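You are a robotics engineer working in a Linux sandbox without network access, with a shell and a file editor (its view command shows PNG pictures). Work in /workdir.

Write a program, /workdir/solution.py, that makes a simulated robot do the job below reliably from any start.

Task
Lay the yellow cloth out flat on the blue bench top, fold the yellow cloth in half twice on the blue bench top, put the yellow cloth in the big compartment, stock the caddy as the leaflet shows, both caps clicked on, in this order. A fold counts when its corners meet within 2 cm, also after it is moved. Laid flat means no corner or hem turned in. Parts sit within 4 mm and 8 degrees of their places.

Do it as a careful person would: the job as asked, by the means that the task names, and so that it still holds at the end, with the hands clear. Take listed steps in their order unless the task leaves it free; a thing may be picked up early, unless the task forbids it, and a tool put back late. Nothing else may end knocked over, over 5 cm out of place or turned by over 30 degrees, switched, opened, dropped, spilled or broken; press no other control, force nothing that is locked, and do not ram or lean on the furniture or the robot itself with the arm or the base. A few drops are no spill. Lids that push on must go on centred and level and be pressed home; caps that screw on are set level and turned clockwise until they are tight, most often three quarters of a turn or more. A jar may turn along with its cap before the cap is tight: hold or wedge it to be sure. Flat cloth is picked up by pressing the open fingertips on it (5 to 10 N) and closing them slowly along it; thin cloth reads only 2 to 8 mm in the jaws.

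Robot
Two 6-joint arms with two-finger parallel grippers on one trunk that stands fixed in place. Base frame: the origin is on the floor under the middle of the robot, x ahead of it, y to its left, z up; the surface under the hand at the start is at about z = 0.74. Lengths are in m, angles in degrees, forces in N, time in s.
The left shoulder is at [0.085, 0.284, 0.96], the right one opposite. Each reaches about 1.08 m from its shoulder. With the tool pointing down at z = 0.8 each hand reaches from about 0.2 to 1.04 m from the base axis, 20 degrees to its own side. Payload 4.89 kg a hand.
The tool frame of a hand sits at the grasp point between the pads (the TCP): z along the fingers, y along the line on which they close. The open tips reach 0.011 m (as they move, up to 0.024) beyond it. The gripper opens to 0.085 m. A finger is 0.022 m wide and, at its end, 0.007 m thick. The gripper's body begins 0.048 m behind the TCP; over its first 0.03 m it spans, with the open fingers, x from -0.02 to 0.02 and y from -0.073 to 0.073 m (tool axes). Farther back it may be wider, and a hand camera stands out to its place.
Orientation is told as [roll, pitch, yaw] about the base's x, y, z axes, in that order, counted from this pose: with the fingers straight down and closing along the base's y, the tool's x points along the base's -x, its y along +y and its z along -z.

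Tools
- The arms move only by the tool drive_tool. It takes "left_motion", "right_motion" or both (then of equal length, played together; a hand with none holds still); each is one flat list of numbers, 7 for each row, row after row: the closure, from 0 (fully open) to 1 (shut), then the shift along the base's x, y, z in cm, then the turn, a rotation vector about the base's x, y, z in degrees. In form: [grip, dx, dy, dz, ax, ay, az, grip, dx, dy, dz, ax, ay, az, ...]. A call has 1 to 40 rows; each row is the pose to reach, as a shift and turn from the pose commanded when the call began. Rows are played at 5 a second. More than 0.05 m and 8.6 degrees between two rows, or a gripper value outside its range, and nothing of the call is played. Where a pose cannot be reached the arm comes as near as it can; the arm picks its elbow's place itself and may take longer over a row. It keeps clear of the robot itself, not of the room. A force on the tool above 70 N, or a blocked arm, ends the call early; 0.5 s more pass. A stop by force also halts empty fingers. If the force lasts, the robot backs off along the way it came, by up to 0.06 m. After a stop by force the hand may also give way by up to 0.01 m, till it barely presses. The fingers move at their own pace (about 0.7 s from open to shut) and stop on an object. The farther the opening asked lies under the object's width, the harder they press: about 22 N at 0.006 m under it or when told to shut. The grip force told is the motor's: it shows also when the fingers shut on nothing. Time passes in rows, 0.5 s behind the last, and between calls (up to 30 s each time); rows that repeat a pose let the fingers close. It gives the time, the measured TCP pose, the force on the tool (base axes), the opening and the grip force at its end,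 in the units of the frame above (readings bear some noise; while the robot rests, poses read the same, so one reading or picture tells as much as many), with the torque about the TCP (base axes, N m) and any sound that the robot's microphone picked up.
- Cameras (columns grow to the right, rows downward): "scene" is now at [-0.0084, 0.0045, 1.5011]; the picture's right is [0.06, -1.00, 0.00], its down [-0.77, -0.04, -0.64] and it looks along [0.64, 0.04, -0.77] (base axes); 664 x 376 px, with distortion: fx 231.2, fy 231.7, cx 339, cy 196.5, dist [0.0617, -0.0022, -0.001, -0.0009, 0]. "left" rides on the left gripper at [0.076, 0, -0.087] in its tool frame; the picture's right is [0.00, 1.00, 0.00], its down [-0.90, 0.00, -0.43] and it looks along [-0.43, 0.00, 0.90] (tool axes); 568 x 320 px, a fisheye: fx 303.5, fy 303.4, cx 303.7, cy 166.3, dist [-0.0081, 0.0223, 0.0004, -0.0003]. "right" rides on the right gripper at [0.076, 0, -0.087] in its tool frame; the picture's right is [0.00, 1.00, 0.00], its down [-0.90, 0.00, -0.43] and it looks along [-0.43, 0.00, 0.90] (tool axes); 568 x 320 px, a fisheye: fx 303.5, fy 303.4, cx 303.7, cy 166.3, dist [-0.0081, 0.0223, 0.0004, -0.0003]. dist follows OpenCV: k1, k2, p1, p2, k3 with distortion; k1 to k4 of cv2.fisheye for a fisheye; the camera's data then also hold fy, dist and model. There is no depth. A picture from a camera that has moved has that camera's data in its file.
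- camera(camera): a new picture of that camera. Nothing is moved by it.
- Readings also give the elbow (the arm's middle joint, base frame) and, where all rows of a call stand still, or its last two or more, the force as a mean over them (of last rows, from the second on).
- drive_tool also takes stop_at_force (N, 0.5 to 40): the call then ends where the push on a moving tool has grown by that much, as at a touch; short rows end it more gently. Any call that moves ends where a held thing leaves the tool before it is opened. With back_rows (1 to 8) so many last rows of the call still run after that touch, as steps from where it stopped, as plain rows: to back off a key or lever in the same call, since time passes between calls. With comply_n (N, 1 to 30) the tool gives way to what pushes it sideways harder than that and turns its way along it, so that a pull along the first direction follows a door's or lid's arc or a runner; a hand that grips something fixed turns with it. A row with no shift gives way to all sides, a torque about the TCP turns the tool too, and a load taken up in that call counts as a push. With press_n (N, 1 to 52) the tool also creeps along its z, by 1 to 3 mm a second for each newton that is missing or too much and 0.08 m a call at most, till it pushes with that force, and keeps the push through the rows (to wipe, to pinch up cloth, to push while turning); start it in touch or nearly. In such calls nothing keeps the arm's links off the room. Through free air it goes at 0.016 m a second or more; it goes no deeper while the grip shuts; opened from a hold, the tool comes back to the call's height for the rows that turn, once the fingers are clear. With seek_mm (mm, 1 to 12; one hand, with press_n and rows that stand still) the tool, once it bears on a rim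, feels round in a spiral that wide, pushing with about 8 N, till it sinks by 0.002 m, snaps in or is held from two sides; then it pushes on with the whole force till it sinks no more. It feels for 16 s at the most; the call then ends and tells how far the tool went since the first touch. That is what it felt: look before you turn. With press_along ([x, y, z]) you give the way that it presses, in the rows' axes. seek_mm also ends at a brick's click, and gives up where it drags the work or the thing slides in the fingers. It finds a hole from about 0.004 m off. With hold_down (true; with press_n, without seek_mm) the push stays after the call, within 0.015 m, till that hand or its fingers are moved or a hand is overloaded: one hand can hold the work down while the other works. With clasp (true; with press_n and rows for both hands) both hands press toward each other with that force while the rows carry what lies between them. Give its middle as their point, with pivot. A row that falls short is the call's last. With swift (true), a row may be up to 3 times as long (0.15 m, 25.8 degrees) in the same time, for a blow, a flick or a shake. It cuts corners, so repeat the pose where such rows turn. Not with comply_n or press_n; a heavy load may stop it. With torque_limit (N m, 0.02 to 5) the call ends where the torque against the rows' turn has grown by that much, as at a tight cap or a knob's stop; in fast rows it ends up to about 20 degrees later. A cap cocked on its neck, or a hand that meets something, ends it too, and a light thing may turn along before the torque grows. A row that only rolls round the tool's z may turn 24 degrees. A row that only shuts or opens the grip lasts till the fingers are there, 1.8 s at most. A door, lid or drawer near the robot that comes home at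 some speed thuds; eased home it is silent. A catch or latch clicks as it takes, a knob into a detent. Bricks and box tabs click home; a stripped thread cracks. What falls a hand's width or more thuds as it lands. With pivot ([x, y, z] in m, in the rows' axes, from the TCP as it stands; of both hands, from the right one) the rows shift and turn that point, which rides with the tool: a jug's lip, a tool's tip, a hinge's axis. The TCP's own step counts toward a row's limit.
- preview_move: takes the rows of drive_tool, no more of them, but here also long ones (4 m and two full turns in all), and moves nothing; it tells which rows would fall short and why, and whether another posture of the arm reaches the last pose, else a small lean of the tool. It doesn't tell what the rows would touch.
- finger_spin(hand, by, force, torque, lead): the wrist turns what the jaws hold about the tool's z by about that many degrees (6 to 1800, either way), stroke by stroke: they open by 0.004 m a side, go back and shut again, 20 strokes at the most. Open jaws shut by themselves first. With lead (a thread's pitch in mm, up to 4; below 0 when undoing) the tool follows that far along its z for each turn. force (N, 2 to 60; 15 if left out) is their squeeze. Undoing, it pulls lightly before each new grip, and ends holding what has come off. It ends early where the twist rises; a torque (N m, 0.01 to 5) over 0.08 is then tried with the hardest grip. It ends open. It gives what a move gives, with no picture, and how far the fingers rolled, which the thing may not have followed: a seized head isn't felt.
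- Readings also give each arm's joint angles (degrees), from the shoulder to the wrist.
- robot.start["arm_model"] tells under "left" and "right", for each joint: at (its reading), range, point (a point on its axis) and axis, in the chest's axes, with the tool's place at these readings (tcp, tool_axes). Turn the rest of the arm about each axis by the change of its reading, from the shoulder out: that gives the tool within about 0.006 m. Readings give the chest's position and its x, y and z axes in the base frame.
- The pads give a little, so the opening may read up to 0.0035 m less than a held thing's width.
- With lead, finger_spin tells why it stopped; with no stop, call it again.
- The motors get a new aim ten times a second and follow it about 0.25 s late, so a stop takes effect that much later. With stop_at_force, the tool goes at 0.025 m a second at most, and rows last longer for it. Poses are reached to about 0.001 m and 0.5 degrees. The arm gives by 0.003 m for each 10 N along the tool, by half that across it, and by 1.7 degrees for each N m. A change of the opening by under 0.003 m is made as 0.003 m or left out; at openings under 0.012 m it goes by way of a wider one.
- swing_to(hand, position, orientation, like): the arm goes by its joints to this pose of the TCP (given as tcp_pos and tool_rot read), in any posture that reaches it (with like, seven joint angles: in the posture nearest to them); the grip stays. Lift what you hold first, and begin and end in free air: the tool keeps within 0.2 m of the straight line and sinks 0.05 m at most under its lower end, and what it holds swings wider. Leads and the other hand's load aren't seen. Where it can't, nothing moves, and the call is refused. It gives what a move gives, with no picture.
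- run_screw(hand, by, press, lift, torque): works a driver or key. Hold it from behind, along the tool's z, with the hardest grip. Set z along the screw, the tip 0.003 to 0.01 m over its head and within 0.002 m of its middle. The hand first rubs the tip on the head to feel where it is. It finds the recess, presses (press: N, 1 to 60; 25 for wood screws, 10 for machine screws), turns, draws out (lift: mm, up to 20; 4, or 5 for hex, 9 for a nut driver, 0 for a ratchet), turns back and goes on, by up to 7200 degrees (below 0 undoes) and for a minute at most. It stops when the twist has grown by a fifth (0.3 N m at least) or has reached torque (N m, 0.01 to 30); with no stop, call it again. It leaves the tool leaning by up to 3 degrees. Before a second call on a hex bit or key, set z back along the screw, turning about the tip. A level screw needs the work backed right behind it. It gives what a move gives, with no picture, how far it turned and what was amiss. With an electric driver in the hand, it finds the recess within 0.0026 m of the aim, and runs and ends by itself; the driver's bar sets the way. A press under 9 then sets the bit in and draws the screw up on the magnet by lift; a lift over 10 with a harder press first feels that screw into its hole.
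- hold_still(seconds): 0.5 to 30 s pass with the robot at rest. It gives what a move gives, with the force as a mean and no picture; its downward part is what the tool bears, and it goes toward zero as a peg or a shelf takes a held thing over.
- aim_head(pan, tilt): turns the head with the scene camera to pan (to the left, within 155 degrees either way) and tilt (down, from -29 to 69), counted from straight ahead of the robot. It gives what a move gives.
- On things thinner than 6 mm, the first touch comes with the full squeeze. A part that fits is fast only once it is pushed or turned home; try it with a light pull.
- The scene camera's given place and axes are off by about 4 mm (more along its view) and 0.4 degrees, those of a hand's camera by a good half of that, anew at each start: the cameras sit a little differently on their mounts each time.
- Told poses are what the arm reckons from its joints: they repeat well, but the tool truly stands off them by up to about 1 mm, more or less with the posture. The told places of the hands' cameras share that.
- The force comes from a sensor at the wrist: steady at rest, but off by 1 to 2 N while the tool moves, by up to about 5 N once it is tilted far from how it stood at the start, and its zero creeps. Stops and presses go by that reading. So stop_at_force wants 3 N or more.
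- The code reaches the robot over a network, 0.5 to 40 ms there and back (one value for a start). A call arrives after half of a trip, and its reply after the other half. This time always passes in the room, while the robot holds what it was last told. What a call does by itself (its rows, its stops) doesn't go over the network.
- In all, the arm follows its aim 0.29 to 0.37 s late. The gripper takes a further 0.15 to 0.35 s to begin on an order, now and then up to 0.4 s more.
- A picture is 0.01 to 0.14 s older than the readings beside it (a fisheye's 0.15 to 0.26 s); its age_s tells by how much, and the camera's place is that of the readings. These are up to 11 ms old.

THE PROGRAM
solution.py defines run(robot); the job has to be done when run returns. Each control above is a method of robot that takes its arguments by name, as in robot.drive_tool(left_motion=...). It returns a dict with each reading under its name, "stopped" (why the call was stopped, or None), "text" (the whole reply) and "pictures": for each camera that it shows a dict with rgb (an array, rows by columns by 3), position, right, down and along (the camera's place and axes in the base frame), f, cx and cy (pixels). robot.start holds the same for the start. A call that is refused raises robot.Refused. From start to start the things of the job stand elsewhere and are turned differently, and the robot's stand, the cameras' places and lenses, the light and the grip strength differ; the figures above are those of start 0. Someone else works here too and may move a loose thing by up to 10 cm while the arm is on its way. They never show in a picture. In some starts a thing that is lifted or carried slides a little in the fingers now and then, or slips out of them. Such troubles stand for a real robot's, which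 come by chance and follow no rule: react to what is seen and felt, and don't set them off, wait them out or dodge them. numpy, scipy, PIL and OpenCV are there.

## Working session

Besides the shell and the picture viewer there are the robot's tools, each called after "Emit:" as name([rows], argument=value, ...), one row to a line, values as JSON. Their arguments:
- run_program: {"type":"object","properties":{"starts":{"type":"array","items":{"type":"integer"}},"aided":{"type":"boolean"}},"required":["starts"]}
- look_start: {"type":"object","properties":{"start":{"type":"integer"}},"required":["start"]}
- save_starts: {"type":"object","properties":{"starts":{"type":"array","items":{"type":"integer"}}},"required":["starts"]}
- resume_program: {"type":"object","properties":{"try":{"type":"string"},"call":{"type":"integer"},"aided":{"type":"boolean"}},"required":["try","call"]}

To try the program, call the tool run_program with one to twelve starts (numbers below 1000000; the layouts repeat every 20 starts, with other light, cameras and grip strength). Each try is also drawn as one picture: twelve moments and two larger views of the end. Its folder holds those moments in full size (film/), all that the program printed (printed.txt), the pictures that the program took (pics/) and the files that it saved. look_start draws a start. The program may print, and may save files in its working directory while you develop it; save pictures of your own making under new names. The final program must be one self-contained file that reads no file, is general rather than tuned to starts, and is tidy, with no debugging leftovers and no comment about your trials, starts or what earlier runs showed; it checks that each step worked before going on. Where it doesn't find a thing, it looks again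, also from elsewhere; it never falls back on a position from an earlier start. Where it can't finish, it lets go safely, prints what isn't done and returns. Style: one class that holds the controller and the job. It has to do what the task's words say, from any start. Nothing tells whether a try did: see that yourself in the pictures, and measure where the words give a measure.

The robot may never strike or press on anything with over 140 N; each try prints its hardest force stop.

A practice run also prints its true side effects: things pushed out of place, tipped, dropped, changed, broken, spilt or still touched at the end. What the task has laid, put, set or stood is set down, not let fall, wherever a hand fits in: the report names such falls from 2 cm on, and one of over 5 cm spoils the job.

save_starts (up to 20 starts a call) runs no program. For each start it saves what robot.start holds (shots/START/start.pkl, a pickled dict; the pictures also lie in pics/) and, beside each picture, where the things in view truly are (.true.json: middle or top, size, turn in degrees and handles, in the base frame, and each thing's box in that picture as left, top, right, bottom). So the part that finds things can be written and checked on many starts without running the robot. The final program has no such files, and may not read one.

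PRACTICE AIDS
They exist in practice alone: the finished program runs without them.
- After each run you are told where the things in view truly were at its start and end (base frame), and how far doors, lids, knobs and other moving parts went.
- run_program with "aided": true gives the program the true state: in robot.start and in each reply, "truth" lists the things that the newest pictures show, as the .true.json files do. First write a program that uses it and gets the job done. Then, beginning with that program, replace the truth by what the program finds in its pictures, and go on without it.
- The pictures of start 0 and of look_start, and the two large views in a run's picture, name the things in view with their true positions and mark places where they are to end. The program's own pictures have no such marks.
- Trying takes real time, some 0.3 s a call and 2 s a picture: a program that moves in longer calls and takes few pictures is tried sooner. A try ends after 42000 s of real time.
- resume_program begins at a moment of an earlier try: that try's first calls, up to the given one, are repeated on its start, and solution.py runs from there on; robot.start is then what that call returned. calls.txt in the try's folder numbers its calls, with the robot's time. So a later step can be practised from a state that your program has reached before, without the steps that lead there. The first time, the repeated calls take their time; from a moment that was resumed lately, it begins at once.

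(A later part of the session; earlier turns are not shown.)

```bash
cd /workdir; cat src/50_cloth*
```

```text
    # ------------------------------------------------------------ looking at the cloth

    def spot_cloth(self, view):
        """The cloth's middle and breadth, roughly, in one picture."""
        mask = cloth_mask(from_above(view, self.free_grid, BENCH_Z + 0.005), self.free_grid.step)
        if mask.sum() * self.free_grid.step ** 2 < 0.003:
            return None
        points = self.free_grid.xy[mask]
        return (points.min(0) + points.max(0)) / 2, float(np.ptp(points, axis=0).max())

    def search_cloth(self):
        """Look for the cloth with the head, then with each hand."""
        self.park(*HANDS)
        found = self.spot_cloth(self.look("scene"))
        for hand, x in itertools.product(HANDS[::-1], (0.45, 0.7)):
            found = found or self.spot_cloth(self.view_from(hand, np.array([x, 0.25 * SIDE[hand]]), 0.4))
        return found

    def view_cloth(self, aside):
        """A picture from straight above, a little to one side, with the left hand out of the way."""
        centre, breadth = self.cloth_at
        height = float(np.clip(1.6 * breadth, 0.33, 0.5))
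        rot = leaned(yawed(-90), way(90), CAMERA_TILT)
        pos = xyz(centre + height * np.array([aside, -0.21]), BENCH_Z + height) - rot.apply(CAMERA_AT)
        goals = {"right": (pos, within_reach("right", pos, rot), 0.0)}
        if self.pos["left"][1] < centre[1] + 0.35:
            goals["left"] = np.array([0.45, centre[1] + 0.45, 1.05]), yawed(0), 0.0
        self.travel(goals, 0.9)
        return self.look("right")

    def survey_cloth(self):
        """The cloth as two pictures show it; looks again from elsewhere if it isn't where it was left."""
        for _ in range(4):
            self.cloth_at = self.cloth_at or self.search_cloth()
            if self.cloth_at is None:
                return None
            first, (centre, breadth) = self.view_cloth(-0.16), self.cloth_at
            self.cloth_at = self.spot_cloth(first)
            if self.cloth_at and abs(self.cloth_at[0][1] - centre[1]) + (self.cloth_at[1] - breadth) / 2 < 0.045:
                cloth = see_cloth([first, self.view_cloth(0.16)], self.cloth_at[0])
                if cloth:
                    return cloth
        return None

    def choose_zone(self):
        """The middle of a free piece of bench, near the robot, to lay the cloth on."""
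        grid = self.free_grid
        self.free = ndimage.binary_closing(self.free, iterations=3)
        for pose in self.parts.values():
            self.free &= np.linalg.norm(grid.xy - pose[0][:2], axis=-1) > 0.04
        overhung = self.free | np.roll(self.free, -round(0.03 / grid.step), 0)
        margin = ndimage.distance_transform_cdt(np.pad(overhung, 1))[1:-1, 1:-1] * grid.step - CLOTH / 2
        worth = np.minimum(margin, 0.085) - 0.25 * np.linalg.norm(grid.xy, axis=-1)
        best = np.unravel_index(np.argmax(worth), grid.shape)
        self.zone = grid.xy[best]
        self.bench_edge = grid.xy[np.flatnonzero(~self.free[:best[0], best[1]]).max(initial=0), best[1], 0] + 0.014
        return margin[best] > 0

    # ------------------------------------------------------------ handling the cloth

    def tip_of(self, hand):
        return self.pos[hand] - TIP * self.rot[hand].apply(UP)

    def has_cloth(self, hand):
        return self.grip[hand] == 1.0 and self.gap(hand) > 0.0007

    def pinch_turns(self, grasps, turn=0.0, upright=None):
        """For {hand: (spot, closing direction, opening)}, rotations that keep the hands clear, also after a turn."""
        obstacles, choices = self.obstacles(), {}
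        for hand, (spot, closing, opening) in grasps.items():
            tip, choices[hand] = xyz(spot, self.floor_at(spot) + 0.004), []
            near = obstacles[np.linalg.norm(obstacles[:, :2] - spot, axis=1) < 0.25]
            for flip, pitch in itertools.product((-90, 90), (0, -6, 6, -12, 12, -20, 20)):
                wanted = yawed(heading(closing) + flip) * pitched(pitch)
                pos, rot = tips_at(hand, tip, wanted)
                wrist = wrap(heading(closing) + flip - arm_heading(hand, pos))
                cost = (pitch / 25) ** 2 + abs(pitch) / 15 * (hand == upright) + math.degrees((rot * wanted.inv()).magnitude()) / 8 + abs(wrist) / 1000
                if max(abs(wrist), abs(wrist + turn)) < 150 and (
                        len(near) == 0 or hand_clearance(near, pos, rot, opening) > 0.006):
                    choices[hand].append((cost, pos, rot, opening))
        best = (3.0, None)
        for chosen in itertools.product(*choices.values()):
            cost = sum(choice[0] for choice in chosen)
            if len(chosen) == 2 and cost < best[0]:
                room = min(hand_clearance(hand_points(*a[1:], 4), *b[1:]) for a, b in (chosen, chosen[::-1]))
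                cost += 40 * max(0.038 - room, 0) + 3 * (room < 0.015)
            if cost < best[0]:
                best = cost, {hand: choice[2] for hand, choice in zip(grasps, chosen)}
        return best[1]

    def pinch_pose(self, grasp, rot, up, layers, gap=None):
        """The pose of a hand over its grasp. At a side of several layers it leans, so that the outer finger
        sweeps the bench while the inner one stays where it pins them."""
        spot, outward, opening = grasp
        floor, gap = self.floor_at(spot) + up, gap or opening
        if not layers:
            return xyz(spot, floor) + TIP * rot.apply(UP), rot
        lean = leaned(yawed(0), -outward, math.degrees(math.atan2(layers * (CLOTH_THICK + 0.0003), opening)))
        pin = xyz(spot - outward * opening / 2, floor + layers * CLOTH_THICK)
        return pin + lean.apply(xyz(outward * gap / 2, 0) + tip_reach(gap) * rot.apply(UP)), lean * rot

    def closing_rows(self, hand, grasp, rot, layers, slide):
        """Rows that shut a hand from where it stands: step by step on several layers, else after a slide."""
        opening = grasp[2]
        if not layers:
            steps = [(opening, share) for share in ((0, 0, 0, 0.5, 1, 1) if slide.any() else (0, 0))] + [(0, 1)] * 2
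            return [(closure(gap), self.pos[hand] + share * slide, rot) for gap, share in steps]
        gaps = np.linspace(opening, 0.0145, math.floor((opening - 0.0145) / 0.0032) + 1)
        asked = [opening] * 2 + list(np.repeat(gaps[1:], 2)) + [0] * 4
        reached = [opening] * 2 + list(np.linspace(opening, gaps[-1], 2 * len(gaps) - 1)) + [0.01, 0.006, 0.006]
        return [(closure(ask), *self.pinch_pose(grasp, rot, 0, layers, gap)) for ask, gap in zip(asked, reached)]

    def pinch(self, grasps, rots, unmoved=None, gather=0.0, layers=0):
        """Press the open hands on the cloth, slide them together by a length, shut them and lift them a little.

        With a survey given, the hands shut only if the cloth still lies as surveyed."""
        middle = np.mean([spot for spot, _, _ in grasps.values()], 0)

        def station(hands, up, opening=True):
            return {hand: (*self.pinch_pose(grasps[hand], rots[hand], up, layers), closure(grasps[hand][2]) if opening else None)
                    for hand in hands}

        if not self.travel(station(grasps, 0.05), 0.9):
            return False
        empty = list(grasps)
        for attempt in range(2):
            self.follow(station(empty, 0.015), step=0.02)
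            if not self.follow(station(empty, 0.0025 if layers else 0.004), step=0.005):
                break
            if unmoved and not attempt and any(has_moved(unmoved, self.look(hand), grasps[hand][0]) for hand in empty):
                break
            self.drive({hand: self.closing_rows(hand, grasps[hand], rots[hand], layers, xyz(gather * unit(middle - grasps[hand][0]), 0))
                        for hand in empty}, press_n=7 + 2 * attempt, press_along=[0, 0, -1])
            self.follow({hand: (self.tip_of(hand) + 0.025 * UP + TIP * rots[hand].apply(UP), rots[hand]) for hand in empty},
                        step=0.012)
            empty = [hand for hand in grasps if not self.has_cloth(hand)]
            if not empty:
                return True
            self.follow(station(empty, 0.025))
        self.follow(station(grasps, 0.01, opening=False), step=0.012)
        self.let_go(grasps)
        return False

    def let_go(self, hands, opening=0.04, onward=(0, 0)):
        """Open the hands and lift them clear; cloth that is still held up is first brought down on the free bench."""
        tips = {hand: self.tip_of(hand) for hand in hands}
        if any(self.has_cloth(hand) and (tip[2] > BENCH_Z + 0.04 or tip[0] < self.bench_edge + 0.03) for hand, tip in tips.items()):
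            shift = xyz(self.zone - np.mean(list(tips.values()), 0)[:2], 0)
            self.carry(*({hand: tips_at(hand, xyz(tip + share * shift, max(tip[2], 0.9)), self.rot[hand])
                          for hand, tip in tips.items()} for share in (0, 1)))
            self.carry({hand: tips_at(hand, xyz(self.tip_of(hand), BENCH_Z + 0.015), self.rot[hand]) for hand in hands})
        self.follow({hand: (None, None, closure(opening)) for hand in hands})
        self.follow(*({hand: (self.pos[hand] + xyz(onward, up),) for hand in hands} for up in (0.01, 0.06)), step=0.015)

    def carry(self, *stations, step=0.03):
        """Follow stations with the cloth; if a hand loses it on the way, go on with the other."""
        for station in [None] + [stations[-1]] * 2:
            if self.follow(*(stations if station is None else [station]), step=step):
                return True
            if max(np.linalg.norm(self.force(hand)) for hand in stations[0]) > 15:
                break
        return False

    def swing_cloth(self, middle, line, height):
        """Lift the held cloth and take both hands, as one, to a middle, with the left toward a heading."""
        tips, rots = {hand: self.tip_of(hand) for hand in HANDS}, dict(self.rot)
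        start = (tips["left"] + tips["right"]) / 2
        turn = wrap(line - heading(tips["left"] - tips["right"]))
        stations = []
        for share in np.linspace(0, 1, 5):
            z = min(height, start[2] + 0.13 + 1.5 * share * (height - start[2]))
            centre, rot = xyz(start + share * (xyz(middle, 0) - start), z), yawed(share * turn)
            stations.append({hand: tips_at(hand, centre + xyz(rot.apply(tips[hand] - start), 0), rot * rots[hand])
                             for hand in HANDS})
        return self.carry(*stations), {hand: yawed(turn) * rots[hand] for hand in HANDS}

    def pull_taut(self):
        """Draw the hands apart till the cloth between them is straight."""
        line = unit(self.tip_of("left") - self.tip_of("right"))
        more = line * (0.37 - dist(self.tip_of("left"), self.tip_of("right"))) / 2
        self.follow({hand: (self.pos[hand] + SIDE[hand] * more,) for hand in HANDS}, step=0.0013, stop_at_force=3)
        tension = max((self.force("right") - self.force("left")) @ line / 2, 0)
        self.follow({hand: (self.pos[hand] - SIDE[hand] * line * (0.001 + 0.0005 * tension),) for hand in HANDS})

    def lay_down(self, ends, rots, forward, path, floor=BENCH_Z):
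        """Lower the hanging cloth while drawing it forward, so that it trails flat behind the hands."""
        stations = [{hand: tips_at(hand, xyz(end - back * forward, floor + up), leaned(rots[hand], -forward, lean))
                     for hand, end in ends.items()} for back, up, lean in path]
        return self.carry(stations[0]) and self.carry(*stations[1:], step=0.02 if path[0][1] > 0.25 else 0.012)

    def over_edge(self, end):
        """Where the cloth waits, still over the bench, before it is drawn over the near edge to a place."""
        return np.array([self.bench_edge + 0.12, end[1]])

    def edge_path(self, end, height):
        """The way out past the bench's near edge, down, and on to a place; the edge smooths what trails over it."""
        back = end[0] - self.bench_edge
        return (back + 0.055, height, 10), (back + 0.055, 0.04, 30), (back, 0.018, 30), (back - 0.15, 0.015, 0), (0, 0.013, 0)

    def pair_ends(self, middle, line):
        half = way(line) * dist(self.tip_of("left")[:2], self.tip_of("right")[:2]) / 2
        return {hand: middle + SIDE[hand] * half for hand in HANDS}

    # ------------------------------------------------------------ laying the cloth flat

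    def point_grasp(self, cloth, corner):
        """A pinch across a pointed place, short of its tip, where both fingers find cloth."""
        closing = across(corner.inward)
        for depth in np.arange(0.016 + 0.014 * (corner.odds > 0.2), 0.045, 0.002):
            spot = corner.at + depth * corner.inward
            if read_map(cloth.grid, cloth.mask, [spot + 0.024 * closing, spot - 0.024 * closing]).min() > 0.5:
                return spot, closing, 0.045
        return corner.at + 0.028 * corner.inward, closing, 0.06

    def hem_grasp(self, cloth, corner, other, outward):
        """A pinch across a straight piece of hem, near a corner but clear of its tip; None if there is no such piece."""
        line = unit(other - corner)
        along, out = (cloth.edge - corner) @ line, (cloth.edge - corner) @ outward
        for inset in np.arange(0.03, 0.075, 0.006):
            hem = out[(np.abs(out) < 0.04) & (np.abs(along - inset) < 0.011)]
            if len(hem) and np.ptp(hem) < 0.006:
                return corner + inset * line + (hem.max() - 0.015) * outward, outward, 0.04
        return None

    def cloth_holds(self, cloth, tried):
        """Ways to hold the cloth with both hands: their worth, the grasps, the side's outward direction, if it is a hem."""
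        sides = []
        if cloth.quad and cloth.spread > 0.72:
            ends = [SimpleNamespace(at=at, odds=max(corner.odds * (dist(corner.at, at) < 0.015) for corner in cloth.corners))
                    for at in cloth.quad.corners]
            sides = [(ends[k], ends[(k + step) % 4], True) for k in range(4) for step in (1, -1)]
        for a, b, is_side in sides + [(a, b, False) for a, b in itertools.permutations(cloth.corners, 2)]:
            apart, hem, line = dist(a.at, b.at), runs_along(cloth, a.at, b.at), unit(a.at - b.at)
            if apart < 0.14 or line @ [-0.18, 1] <= 0:
                continue
            outward = across(line) * np.sign(across(line) @ (a.at - cloth.centre))
            worth = (a.odds + 0.06 + 0.3 * is_side) * (b.odds + 0.06 + 0.3 * is_side) * (1 + 2 * hem ** 2)
            worth *= 0.15 + math.exp(-((CLOTH - apart) / 0.05) ** 2) if cloth.spread > 0.6 else min(apart, 0.24)
            worth *= (0.05 if apart > 1.05 * CLOTH else 1) * (1 + 0.3 * line[1])
            worth *= 4 ** -(hem * outward @ self.laid_toward)
            worth *= 0.4 ** sum(dist(corner.at, spot) < 0.04 for corner in (a, b) for spot in tried)
            grasps = [self.hem_grasp(cloth, one.at, other.at, outward) for one, other in ((a, b), (b, a))]
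            true_hem = hem > 0.9 and abs(apart / CLOTH - 0.97) < 0.06 and min(a.odds, b.odds) > 0.15
            if all(grasps) and (true_hem or is_side and hem > 0.7 and 0.8 < apart / CLOTH < 1.06):
                yield worth * (10 if cloth.spread > 0.72 else 1.5), grasps, outward, True
            elif not is_side:
                yield worth, [self.point_grasp(cloth, corner) for corner in (a, b)], outward, False

    def choose_hold(self, cloth, tried):
        """The best hold within reach: grasps, rotations, which way to lay the cloth the same side up, and if it is a hem."""
        for _, (left, right), outward, by_hem in sorted(self.cloth_holds(cloth, tried), key=lambda hold: -hold[0])[:10]:
            grasps, turn = {"left": left, "right": right}, wrap(90 - heading(left[0] - right[0]))
            on_bench = read_map(self.free_grid, self.free, [left[0], right[0]]).min() > 0.5
            rots = on_bench and self.pinch_turns(grasps, turn)
            if rots:
                return grasps, rots, way(0 if way(heading(outward) + turn)[0] > 0 else 180), by_hem
        return None

    def iron_hem(self, forward):
        """Stroke out the hem that the hands have just let go of."""
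        starts = {hand: xyz(self.tip_of(hand)[:2] + 0.008 * forward, BENCH_Z) for hand in HANDS}
        rots = dict(self.rot)
        self.follow(*({hand: (*tips_at(hand, starts[hand] + up * UP, rots[hand]), 1.0) for hand in HANDS}
                      for up in (0.04, 0.03, 0.004)), step=0.012)
        stroke = {hand: xyz(forward + [0, 0.1 * SIDE[hand]], 0) for hand in HANDS}
        self.drive({hand: [(1.0, self.pos[hand] + length * stroke[hand], self.rot[hand])
                           for length in (0, 0, 0, 0, 0.01, 0.02, 0.03, 0.042)] for hand in HANDS},
                   press_n=4, press_along=[0, 0, -1])
        self.follow({hand: (self.pos[hand] + 0.06 * UP,) for hand in HANDS}, step=0.02)

    def spread_out(self, forward, by_hem):
        """Hang the pinched cloth between the hands and lay it on the free piece of bench, the held side leading."""
        path = LAY_BY_HEM if by_hem else LAY_BY_POINTS
        back, up, _ = path[0]
        end = self.zone + forward * (CLOTH / 2 - HEM_BITE)
        lifted, rots = self.swing_cloth(self.over_edge(end) if forward[0] > 0 else end - back * forward, 90, BENCH_Z + up)
        if lifted and all(map(self.has_cloth, HANDS)):
            self.pull_taut()
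        if forward[0] > 0:
            held = all(map(self.has_cloth, HANDS))
            path = self.edge_path(end, up) + path[-1:] if held else ((end[0] - self.over_edge(end)[0], up, 0),) + path[-2:]
        laid = lifted and self.lay_down(self.pair_ends(end, 90), rots, forward, path)
        self.let_go(HANDS, 0.045)
        if laid and by_hem:
            self.iron_hem(forward)
        self.cloth_at, self.laid_toward = (self.zone, CLOTH + 0.03), forward

    def shake_out(self, cloth, tried):
        """Lift the cloth by one place with one hand and draw it out on the free piece of bench."""
        corners = sorted(cloth.corners, key=lambda corner: sum(dist(corner.at, spot) < 0.04 for spot in tried) - corner.odds)
        for corner in corners:
            hand = "right" if corner.at[1] < self.zone[1] + 0.3 else "left"
            grasps = {hand: self.point_grasp(cloth, corner)}
            rots = self.pinch_turns(grasps)
            if rots:
                break
        else:
            return
        tried.append(corner.at)
        if self.pinch(grasps, rots):
            self.carry({hand: tips_at(hand, xyz(self.tip_of(hand), BENCH_Z + 0.46), rots[hand])})
            self.lay_down({hand: self.zone - [0.13, 0]}, rots, way(180), LAY_BY_ONE_POINT)
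            self.let_go([hand])
            self.cloth_at, self.laid_toward = (self.zone + [0.05, 0], 0.4), np.zeros(2)
            tried.clear()

    def lay_flat(self):
        """Spread the cloth again and again till it lies flat; gives its survey."""
        tried, widest, stalls, ironed = [], 0.0, 0, 0
        for _ in range(LAYS):
            cloth = self.survey_cloth()
            if cloth is None or (self.zone is None and not self.choose_zone()):
                return None
            if is_flat(cloth, max(ironed - 1, 0)):
                return cloth
            stalls = 0 if cloth.spread > min(widest + 0.06, 0.65) else stalls + 1
            widest = max(widest, cloth.spread)
            plan = self.choose_hold(cloth, tried) if stalls < 3 else None
            if plan is None:
                self.shake_out(cloth, tried)
                widest, stalls = 0.0, 0
            elif self.pinch(*plan[:2], gather=0.0 if plan[3] else 0.012):
                self.spread_out(*plan[2:])
                ironed += plan[3]
                tried.clear()
            else:
                tried += [spot for spot, _, _ in plan[0].values()]
        return None

    # ------------------------------------------------------------ folding and stowing the cloth

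    def draw_over_edge(self, end, length):
        """Let the held cloth hang by its length before the bench's near edge, and draw it on to a place; gives the hands'
        places and rotations there, or None."""
        lifted, rots = self.swing_cloth(self.over_edge(end), 90, BENCH_Z + length + 0.03)
        ends = self.pair_ends(end, 90)
        drawn = lifted and all(map(self.has_cloth, HANDS)) and self.lay_down(ends, rots, way(0), self.edge_path(end, length + 0.03))
        return (ends, rots) if drawn else None

    def fold_once(self, cloth):
        """Lift the cloth by the middles of its left and right side, and draw it on so that the halves lie on each other."""
        corners = corners_from(cloth, way(90))
        middles = corners[:2].mean(0), corners[2:].mean(0)
        line = unit(middles[0] - middles[1])
        grasps = {hand: (middle - SIDE[hand] * 0.015 * line + 0.001 * across(line), across(line), 0.045)
                  for hand, middle in zip(HANDS, middles)}
        rots = self.pinch_turns(grasps, wrap(90 - heading(line)))
        if rots and self.pinch(grasps, rots, cloth):
            end = np.array([max(self.bench_edge + 0.2, 0.53), self.zone[1]])
            self.draw_over_edge(end, CLOTH / 2)
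            self.let_go(HANDS, 0.026, (0.025, 0))
            self.cloth_at = end - [0.06, 0], CLOTH

    def take_by_hem(self, cloth):
        """Pinch both layers of the halved cloth at both ends of its left side."""
        left, right, *opposite = corners_from(cloth, way(90))
        frame = np.r_[np.mean(opposite, 0), heading(left + right - np.sum(opposite, 0))]
        along, aside = seen_from(frame, cloth.edge).T
        tracks = {hand: seen_from(frame, corner)[1] + SIDE[hand] * 0.018 for hand, corner in zip(HANDS, (left, right))}
        length = max(along[np.abs(aside - track) < 0.012].max() for track in tracks.values())
        grasps = {hand: (placed(frame, (length + HEM_OPENING / 2 - HEM_BITE, track)), way(frame[2]), HEM_OPENING)
                  for hand, track in tracks.items()}
        rots = self.pinch_turns(grasps, wrap(90 - heading(left - right)), upright="right")
        return bool(rots) and self.pinch(grasps, rots, cloth, layers=2)

    def fold_again(self, cloth):
        """Draw the halved cloth on by its left end, then take that end back and lay it on the other one."""
        if self.take_by_hem(cloth):
            end = np.array([max(self.bench_edge + 0.32, 0.67), self.zone[1]])
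            drawn = self.draw_over_edge(end, CLOTH - HEM_BITE)
            if drawn:
                self.lay_down(*drawn, way(0), LAY_BACK)
            self.let_go(HANDS, 0.03, (-0.012, 0))
            self.cloth_at = end - [0.19, 0], 0.2

    def stow(self, cloth):
        """Draw the folded cloth by its outer fold over the caddy's wall into the big compartment.

        It is never hung up, for its inner layers would slide out."""
        corners = corners_from(cloth, way(0))
        frame = np.r_[corners.mean(0), heading(corners[:2].sum(0) - corners[2:].sum(0))]
        along, aside = seen_from(frame, cloth.edge).T
        start = placed(frame, (along[np.abs(aside) < 0.012].max() + FOLD_OPENING / 2 - FOLD_BITE, 0))
        grasps, lead = {"left": (start, way(frame[2]), FOLD_OPENING)}, across(self.far_side())
        rots = self.pinch_turns(grasps, wrap(heading(lead) - frame[2]), upright="left")
        self.park("right")
        if not (rots and self.pinch(grasps, rots, cloth, layers=4)):
            return
        wall, middle = self.caddy[:2] - CADDY_HALF[0] * lead, placed(self.caddy, COMPARTMENT_AT)
        bend = bezier(start, start + 0.16 * way(frame[2]), wall - 0.16 * lead, wall - 0.03 * lead)
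        heights = np.interp(np.linalg.norm(bend - wall, axis=1), (0.05, 0.13), (CADDY_RIM + 0.035, BENCH_Z + 0.022))
        tips = [*np.c_[bend, heights], xyz(wall + 0.05 * lead, CADDY_RIM + 0.03), xyz(middle - 0.03 * lead, CADDY_RIM + 0.015),
                xyz(middle + 0.04 * lead, CADDY_FLOOR + 0.018), xyz(middle + 0.062 * lead, CADDY_FLOOR + 0.01)]
        turns = [yawed(min(heading(b - a), heading(lead)) - frame[2]) for a, b in zip(bend, bend[1:])]
        turns += [yawed(heading(lead) - frame[2])] * 5
        self.carry(*({"left": tips_at("left", tip, turn * rots["left"])} for tip, turn in zip(tips[1:], turns[1:])), step=0.012)
        self.let_go(["left"], 0.024)
        self.cloth_at = middle, 0.2

    def is_stowed(self, cloth):
        return np.abs(seen_from(self.caddy, cloth.edge) - COMPARTMENT_AT).max() < COMPARTMENT_HALF + 0.008

    def work_on(self, cloth, step, was_ready, is_done):
        """Do a step on the cloth, again if it left the cloth as it was; gives the survey that shows it done, or None."""
        for _ in range(4):
            step(cloth)
            cloth = self.survey_cloth()
            if cloth and is_done(cloth):
                return cloth
            if not (cloth and was_ready(cloth)):
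                break
        return None

    def put_cloth_away(self):
        """Lay the cloth flat, fold it twice and stow it, from the beginning again if a fold fails; tells if it is done."""
        stages = ((self.fold_once, lambda cloth: is_flat(cloth, LAYS), is_halved), (self.fold_again, is_halved, is_quartered),
                  (self.stow, is_quartered, self.is_stowed))
        for _ in range(3):
            cloth = self.lay_flat()
            if cloth is None:
                break
            for stage in stages:
                cloth = cloth and self.work_on(cloth, *stage)
            if cloth:
                return True
        return False
```

```bash
cd /workdir; cat src/60_stock* src/80_job* src/90_main*
```

```text
    # ------------------------------------------------------------ looking at the caddy and the parts

    def empty_holes(self):
        return [name for name in HOLES if name not in self.stocked]

    def view_from(self, hand, spot, height, yaw=0.0):
        """A picture with the hand upright, so high over the bench that a spot shows above the fingertips."""
        pos = xyz(spot + way(yaw) * (0.076 - 0.17 * (height + 0.087)), BENCH_Z + height)
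        self.travel({hand: (pos, within_reach(hand, pos, yawed(yaw)), 0.0)}, 0.94)
        return self.look(hand)

    def find_caddy(self):
        """Look for the caddy with the head, then with the left hand, and measure it from close by."""
        spots = [(x, y) for x in (0.55, 0.75) for y in (0.15, 0.4, -0.1)]
        rough = self.caddy if self.caddy is not None else spot_caddy(self.look("scene"), (0.65, 0.1), (0.35, 0.6))
        for spot in ([] if rough is None else [placed(rough, INSERT_AT)]) + spots:
            view = self.view_from("left", np.array(spot), 0.3)
            rough = spot_caddy(view, spot, 0.25)
            if rough is None:
                continue
            view = self.view_from("left", placed(rough, INSERT_AT), 0.22)
            frame, _, share = fit_caddy([view], rough, self.empty_holes(), 0.008)
            if share > 0.4:
                self.caddy = frame
                return True
        return False

    def calibrate(self, hand):
        """Learn how a hand's camera sits, from pictures of the insert's holes at several heights and yaws."""
        views = [self.view_from(hand, placed(self.caddy, INSERT_AT), *stand) for stand in CALIBRATION_STANDS[hand]]
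        frame, trim, share = fit_caddy(views, self.caddy, self.empty_holes(), 0.008, calibrate=True)
        if share > 0.6:
            self.trim[hand] = self.trim[hand] + trim
            if hand == "left":
                self.caddy = frame
                self.white = np.median([insert_colour(trimmed(view, trim), frame) for view in views], 0)
        return share > 0.6

    def far_side(self):
        """The direction across the caddy that leads away from the robot."""
        side = way(self.caddy[2] + 90)
        return side * np.sign(side @ self.caddy[:2])

    def floor_at(self, spot):
        """The height of what a part would stand on."""
        for frame, middle, half, z in ((self.caddy, INSERT_AT, INSERT_HALF, INSERT_TOP),
                                       (self.caddy, (0, 0), CADDY_HALF, CADDY_FLOOR + 0.008),
                                       (self.tray, (0, 0), TRAY_HALF, TRAY_FLOOR)):
            if frame is not None and (np.abs(seen_from(frame, spot) - middle) < half).all():
                return z
        return BENCH_Z

    def locate(self, name, views, grid):
        """The likeliest pose of a part that doesn't clash with the others, and its likeness."""
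        part = PARTS[name]

        def fits(height, count, fit):
            spots = colour_peaks(views, part.colour, grid, TRAY_FLOOR + height, radius_at(part, part.mark), count)
            found = [fit(spot, self.floor_at(spot)) for spot in spots]
            return [(pose, score) for pose, score in found if not any(
                dist(middle_of(part, pose)[:2], middle_of(PARTS[other], known)[:2]) < 0.4 * (part.width + PARTS[other].width)
                for other, known in self.parts.items())]

        found = fits(part.mark, 8, lambda spot, z: settle(views, part, (xyz(spot, z), UP), 0.004 + part.width / 3))
        best = max([score for _, score in found], default=0)
        if best < (0.65 if name in CAP_SEATS else 0.42):
            lying = fits(part.width / 2, 4, lambda spot, z: settle_lying(views, part, spot, z))
            found += [(pose, score) for pose, score in lying if score > 0.42]
        return max(found, key=lambda fit: fit[1], default=(None, 0))

    def find_parts(self, names):
        """Look along the front of the caddy for these parts, then round it; tells if all were found."""
        far, middle = self.far_side(), self.caddy[:2]
        front = middle - 0.19 * far
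        rounds = [[(front + across(far) * aside - far * back, height) for aside, back, height in stands] for stands in (
            ((-0.19, 0.03, 0.24), (-0.06, 0.06, 0.24), (0.06, 0.02, 0.24), (0.19, 0.06, 0.24)),
            ((0.3, 0.04, 0.3), (0.12, 0.09, 0.2), (0.0, -0.03, 0.2), (-0.12, 0.09, 0.2), (-0.3, 0.04, 0.3)),
            ((-0.35, -0.17, 0.3), (-0.15, -0.13, 0.3), (0.0, -0.17, 0.3), (0.15, -0.13, 0.3), (0.35, -0.17, 0.3)))]
        for name in names:
            self.parts.pop(name, None)
        views = []
        for stands in rounds:
            views += [study(self.view_from("left", *stand), self.white) for stand in stands]
            if len(views) == len(stands) or self.tray is None:
                self.tray = spot_tray(views, front)
            grid = make_grid(np.mean([spot for spot, _ in stands], 0), (0.2, 0.52), 0.003)
            for name in sorted(set(names) - set(self.parts), key=lambda name: (PARTS[name].colour == "white", name)):
                pose, score = self.locate(name, views, grid)
                if score > 0.33:
                    self.parts[name] = pose
            if set(names) <= set(self.parts):
                return True
        return False

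    def measure(self, name, pose, reach, view=None, **options):
        """A part's pose in the left camera's picture, within a reach of where it should be; None if it isn't there."""
        view = view or study(self.look("left"), self.white)
        pose, score = settle([view], PARTS[name], pose, reach, **options)
        return pose if score > 0.24 else None

    def obstacles(self, *ignored):
        """Points on the parts, the tray, the caddy and the leaflet that stands behind it."""
        points = [mantle(PARTS[name], pose, np.linspace(0, PARTS[name].height, 12), 16)[0].reshape(-1, 3)
                  for name, pose in self.parts.items() if name not in ignored]
        points += [at_height(placed(self.caddy, rectangle(CADDY_HALF)), z) for z in (CADDY_RIM, CADDY_RIM - 0.015)]
        points += [at_height(placed(self.caddy, make_grid(INSERT_AT, INSERT_HALF, 0.012).xy.reshape(-1, 2)), INSERT_TOP)]
        if self.tray is not None:
            points += [at_height(placed(self.tray, rectangle(np.subtract(TRAY_HALF, wall))), TRAY_RIM) for wall in (0, 0.003)]
        far = self.far_side()
        points += [[xyz(self.caddy[:2] + far * (0.12 + 0.37 * up) + across(far) * aside, BENCH_Z + up)
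                    for up in np.arange(0.09, 0.28, 0.02) for aside in np.arange(-0.3, 0.31, 0.02)]]
        return np.vstack(points)

    # ------------------------------------------------------------ stocking the caddy

    def best_pose(self, choices, opening, floor, obstacles):
        """Of (cost, positions, rotation) for the left hand, the one that has the most room for the least cost."""
        obstacles = obstacles[np.linalg.norm(obstacles[:, :2] - choices[0][1][0][:2], axis=1) < 0.35]
        best = (-np.inf, None, None)
        for cost, places, rot in sorted(choices, key=lambda choice: choice[0]):
            if best[0] > 0.012 - cost:
                break
            room = min(hand_clearance(obstacles, pos, rot, opening) for pos in places)
            worth = min(room, 0.004) + min(room, 0.012) / 1.5 - cost
            worth -= 10 * max(floor + 0.0015 - hand_points(places[0], rot, opening)[:, 2].min(), 0)
            worth -= max(0.02 - arm_slack("left", xyz(places[-1], 0.96), rot), 0)
            best = max(best, (worth, places, rot), key=lambda choice: choice[0])
        return best[1:]

    def choose_grasp(self, name):
        """The left hand's pose for taking a part: upright from any side, or leaning over the top of a lying one."""
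        part, (foot, axis) = PARTS[name], self.parts[name]
        if axis[2] > 0.7:
            turns = [(2e-5 * abs(yaw), yawed(yaw) * pitched(part.lean)) for yaw in range(-100, 101, 10)]
        else:
            turns = [(1e-4 * (60 - lean), yawed(heading(axis)) * pitched(lean)) for lean in (60, 50, 40)]
        grip = foot + part.grip * axis
        choices = [(cost + 0.2 * abs(aside) + 0.3 * less,
                    [grip + rot.apply([aside, 0, tip_reach(part.width) - part.depth + less])], rot)
                   for cost, rot in turns for aside in (0, -0.005, 0.005)
                   for less in np.arange(0, 0.0061 if axis[2] > 0.7 else 0.0141, 0.002)]
        return self.best_pose(choices, part.width + 0.011, self.floor_at(foot[:2]), self.obstacles(name))

    def holds(self, name):
        return abs(self.gap("left") - PARTS[name].width + PARTS[name].squeeze / 2) < PARTS[name].squeeze / 2 + 0.003 and (
            self.reading["left_grasp_force"] > 2)

    def pick_up(self, name):
        """Take a part with the left hand; gives its pose in the hand's axes, or None."""
        part, opening = PARTS[name], closure(PARTS[name].width + 0.011)
        for _ in range(3):
            planned = self.parts[name]
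            (pos,), rot = self.choose_grasp(name)
            top = max(planned[0][2] + part.height * planned[1][2], planned[0][2] + part.width / 2)
            above = (top + 0.015 - hand_points(pos, rot, part.width)[:, 2].min()) * UP
            self.travel({"left": (pos + above, rot, opening)}, 0.91)
            pose = self.measure(name, planned, 0.025)
            if pose is None:
                break
            self.parts[name] = pose
            if dist(pose[0], planned[0]) > 0.005:
                continue
            pos = pos + pose[0] - planned[0]
            down = self.follow({"left": (pos + 0.9 * above,)}, {"left": (pos,)}, step=0.005, stop_at_force=6)
            close_by = self.measure(name, pose, 0.012)
            if down and close_by and dist(close_by[0], pose[0]) < 0.003:
                self.follow(*[{"left": (None, None, closure(part.width - part.squeeze))}] * 2)
                pos, rot = self.measured("left")
                if self.holds(name) and self.move("left", pos + 0.02 * UP, step=0.007) and self.holds(name):
                    return rot.inv().apply([(pose[0] + close_by[0]) / 2 - pos, pose[1]])
                self.move("left", grip=opening)
            self.move("left", pos + above, step=0.02)
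        self.parts.pop(name)
        return None

    def seat_of(self, name):
        """Where a part's foot belongs, and the height at which it meets its hole or neck."""
        if name in CAP_SEATS:
            base, seat = CAP_SEATS[name]
            return self.parts[base][0] + seat * UP, CADDY_FLOOR + PARTS[base].height
        return xyz(placed(self.caddy, HOLES[name][:2]), CADDY_FLOOR), INSERT_TOP

    def carry_over(self, name, hold, seat, rim):
        """Take the held part, upright and from the roomiest side, to where the camera sees past it to its seat."""
        choices = []
        for yaw in range(-110, 111, 10):
            rot = yawed(yaw) * pitched(-math.degrees(math.atan2(hold[1][0], hold[1][2])))
            home, sight = seat - rot.apply(hold[0]), rot.apply([0.3, 0, -1])
            above = home + (max(rim + 0.05, 0.87) - seat[2]) * UP
            camera = above + rot.apply(CAMERA_AT)
            aside = seat - camera - sight * (rim - camera[2]) / sight[2]
            choices.append((2e-5 * abs(yaw), [home, home + 0.03 * UP, above, above + xyz(aside, 0)], rot))
        places, rot = self.best_pose(choices, PARTS[name].width + 0.011, BENCH_Z,
                                     self.obstacles(name, *CAP_SEATS.get(name, ())))
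        return self.travel({"left": (places[-1], rot)}, 0.878 + places[0][2] - seat[2]) and self.holds(name)

    def take_aim(self, name, hold):
        """Measure the held part and its hole or neck in one picture; gives the hold anew, None if the seat is gone."""
        view = study(self.look("left"), self.white)
        if name in CAP_SEATS:
            base = CAP_SEATS[name][0]
            pose = self.measure(base, self.parts[base], 0.005, view, floor=INSERT_TOP)
            if pose is None:
                return None
            self.parts[base] = pose
        else:
            frame, _, share = fit_caddy([view], self.caddy, self.empty_holes(), 0.003)
            if share < 0.3:
                return None
            self.caddy = frame
        pos, rot = self.measured("left")
        pose = self.measure(name, (pos + rot.apply(hold[0]), UP), 0.006, view, directions=(rot.apply([0, 1, 0]), UP))
        return hold if pose is None else np.array([rot.inv().apply(pose[0] - pos), hold[1]])

    def lower_in(self, name, hold):
        """Lower the held part into its hole or onto its neck, feeling round if it bears on the rim."""
        seat, rim = self.seat_of(name)
        home = seat - self.rot["left"].apply(hold[0])
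        ring = [0.0013 * way(angle) for angle in range(0, 360, 60)] + [0.0026 * way(angle) for angle in range(15, 360, 30)]

        def height():
            return self.measured("left")[0][2] - home[2]

        for aside in [np.zeros(2)] + (ring if name in CAP_SEATS else []):
            goal = home + xyz(aside, 0)
            self.follow({"left": (xyz(goal, self.pos["left"][2] + 0.003),)},
                        {"left": (goal + (rim - seat[2] + 0.005) * UP,)}, step=0.015)
            self.move("left", goal - 0.004 * UP, step=0.003, stop_at_force=5)
            if name not in CAP_SEATS and height() > 0.008 and self.holds(name):
                self.press(["left"], 10, 5, seek_mm=5)
            if not self.holds(name) or height() < (0.0045 if name in CAP_SEATS else 0.008):
                return self.holds(name)
        return False

    def release(self, name):
        part = PARTS[name]
        self.move("left", grip=closure(part.width + 0.011))
        self.move("left", self.pos["left"] + (part.height - part.grip + part.depth + 0.022) * UP, step=0.015)

    def put_back(self, name, hold):
        """Stand the held part where it was taken from."""
        spot = middle_of(PARTS[name], self.parts[name])[:2]
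        foot = xyz(spot, self.floor_at(spot))
        if self.carry_over(name, hold, foot, foot[2]):
            home = foot - self.rot["left"].apply(hold[0])
            self.follow({"left": (xyz(home, self.pos["left"][2]),)}, {"left": (home + 0.03 * UP,)}, step=0.02)
            self.move("left", home - 0.006 * UP, step=0.003, stop_at_force=4)
        self.release(name)
        self.parts[name] = foot, UP

    def in_place(self, name, view=None):
        """Tells if the left camera sees a part standing where it belongs."""
        seat = self.seat_of(name)[0]
        pose = self.measure(name, (seat, UP), 0.008, view, floor=INSERT_TOP)
        if pose is None or dist(pose[0], seat) > 0.0035:
            return False
        self.parts[name] = pose
        return True

    def click_on(self, name):
        """Press on a seated cap with the shut fingertips, harder and harder, till it clicks."""
        clicks = self.clicks
        top = self.parts[name][0] + (PARTS[name].height + TIP) * UP
        self.follow({"left": (top + 0.015 * UP, yawed(yaw_of(self.rot["left"])), 1.0)}, {"left": (None, None, 1.0)})
        self.move("left", top + 0.003 * UP, step=0.004)
        for force in (10, 22, 36, 52, 52):
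            if self.clicks == clicks:
                self.press(["left"], force, 6)
        self.move("left", self.pos["left"] + 0.035 * UP, step=0.012)
        return self.clicks > clicks

    def stock(self, name):
        """Bring one part to its place in the caddy; tells if it is there, and clicked on if it is a cap."""
        if name in CAP_SEATS and CAP_SEATS[name][0] not in self.stocked:
            return False
        for _ in range(5):
            if name not in self.parts and not self.find_parts([name]):
                return False
            hold = self.pick_up(name)
            if hold is None:
                continue
            clicks, aimed = self.clicks, None
            if self.carry_over(name, hold, *self.seat_of(name)):
                aimed = self.take_aim(name, hold)
            if aimed is not None and self.lower_in(name, aimed):
                self.release(name)
                if self.in_place(name):
                    self.stocked.add(name)
                    return name not in CAP_SEATS or self.clicks > clicks or self.click_on(name)
                self.parts.pop(name)
            elif self.holds(name):
                self.put_back(name, hold)
                self.find_caddy()
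            else:
                self.release(name)
                self.parts.pop(name)
        return False

    # ------------------------------------------------------------ the job

    def park(self, *hands):
        self.travel({hand: (xyz((0.42, 0.6 * SIDE[hand]), 1.05), yawed(0), 0.0) for hand in hands}, 0.95)

    def get_ready(self):
        """Find the things of the job and calibrate the hands' cameras; tells if the caddy was measured."""
        self.cloth_at = self.search_cloth()
        if not any(self.find_caddy() and self.calibrate("left") for _ in range(3)):
            return False
        self.find_parts(list(PARTS))
        self.park("left")
        self.calibrate("right")
        return True

    def stock_caddy(self):
        """Stock the caddy in the leaflet's order; gives the names of the parts that didn't get to their places."""
        self.park("right")
        self.find_caddy()
        self.find_parts(list(PARTS))
        missing = [name for name in PARTS if not self.stock(name)]
        return missing

    def run(self):
        undone = ["finding the caddy, and all that follows"]
        try:
            if self.get_ready():
                undone = ["folding and stowing the cloth", "stocking the caddy"]
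                if self.put_cloth_away():
                    undone.pop(0)
                undone[-1:] = ["stocking the " + name for name in self.stock_caddy()]
            self.park(*HANDS)
        except self.robot.Refused as refusal:
            print("A call was refused:", refusal)
        print("Not done: " + "; ".join(undone) if undone else "The job is done.")


def run(robot):
    CaddyJob(robot).run()
```

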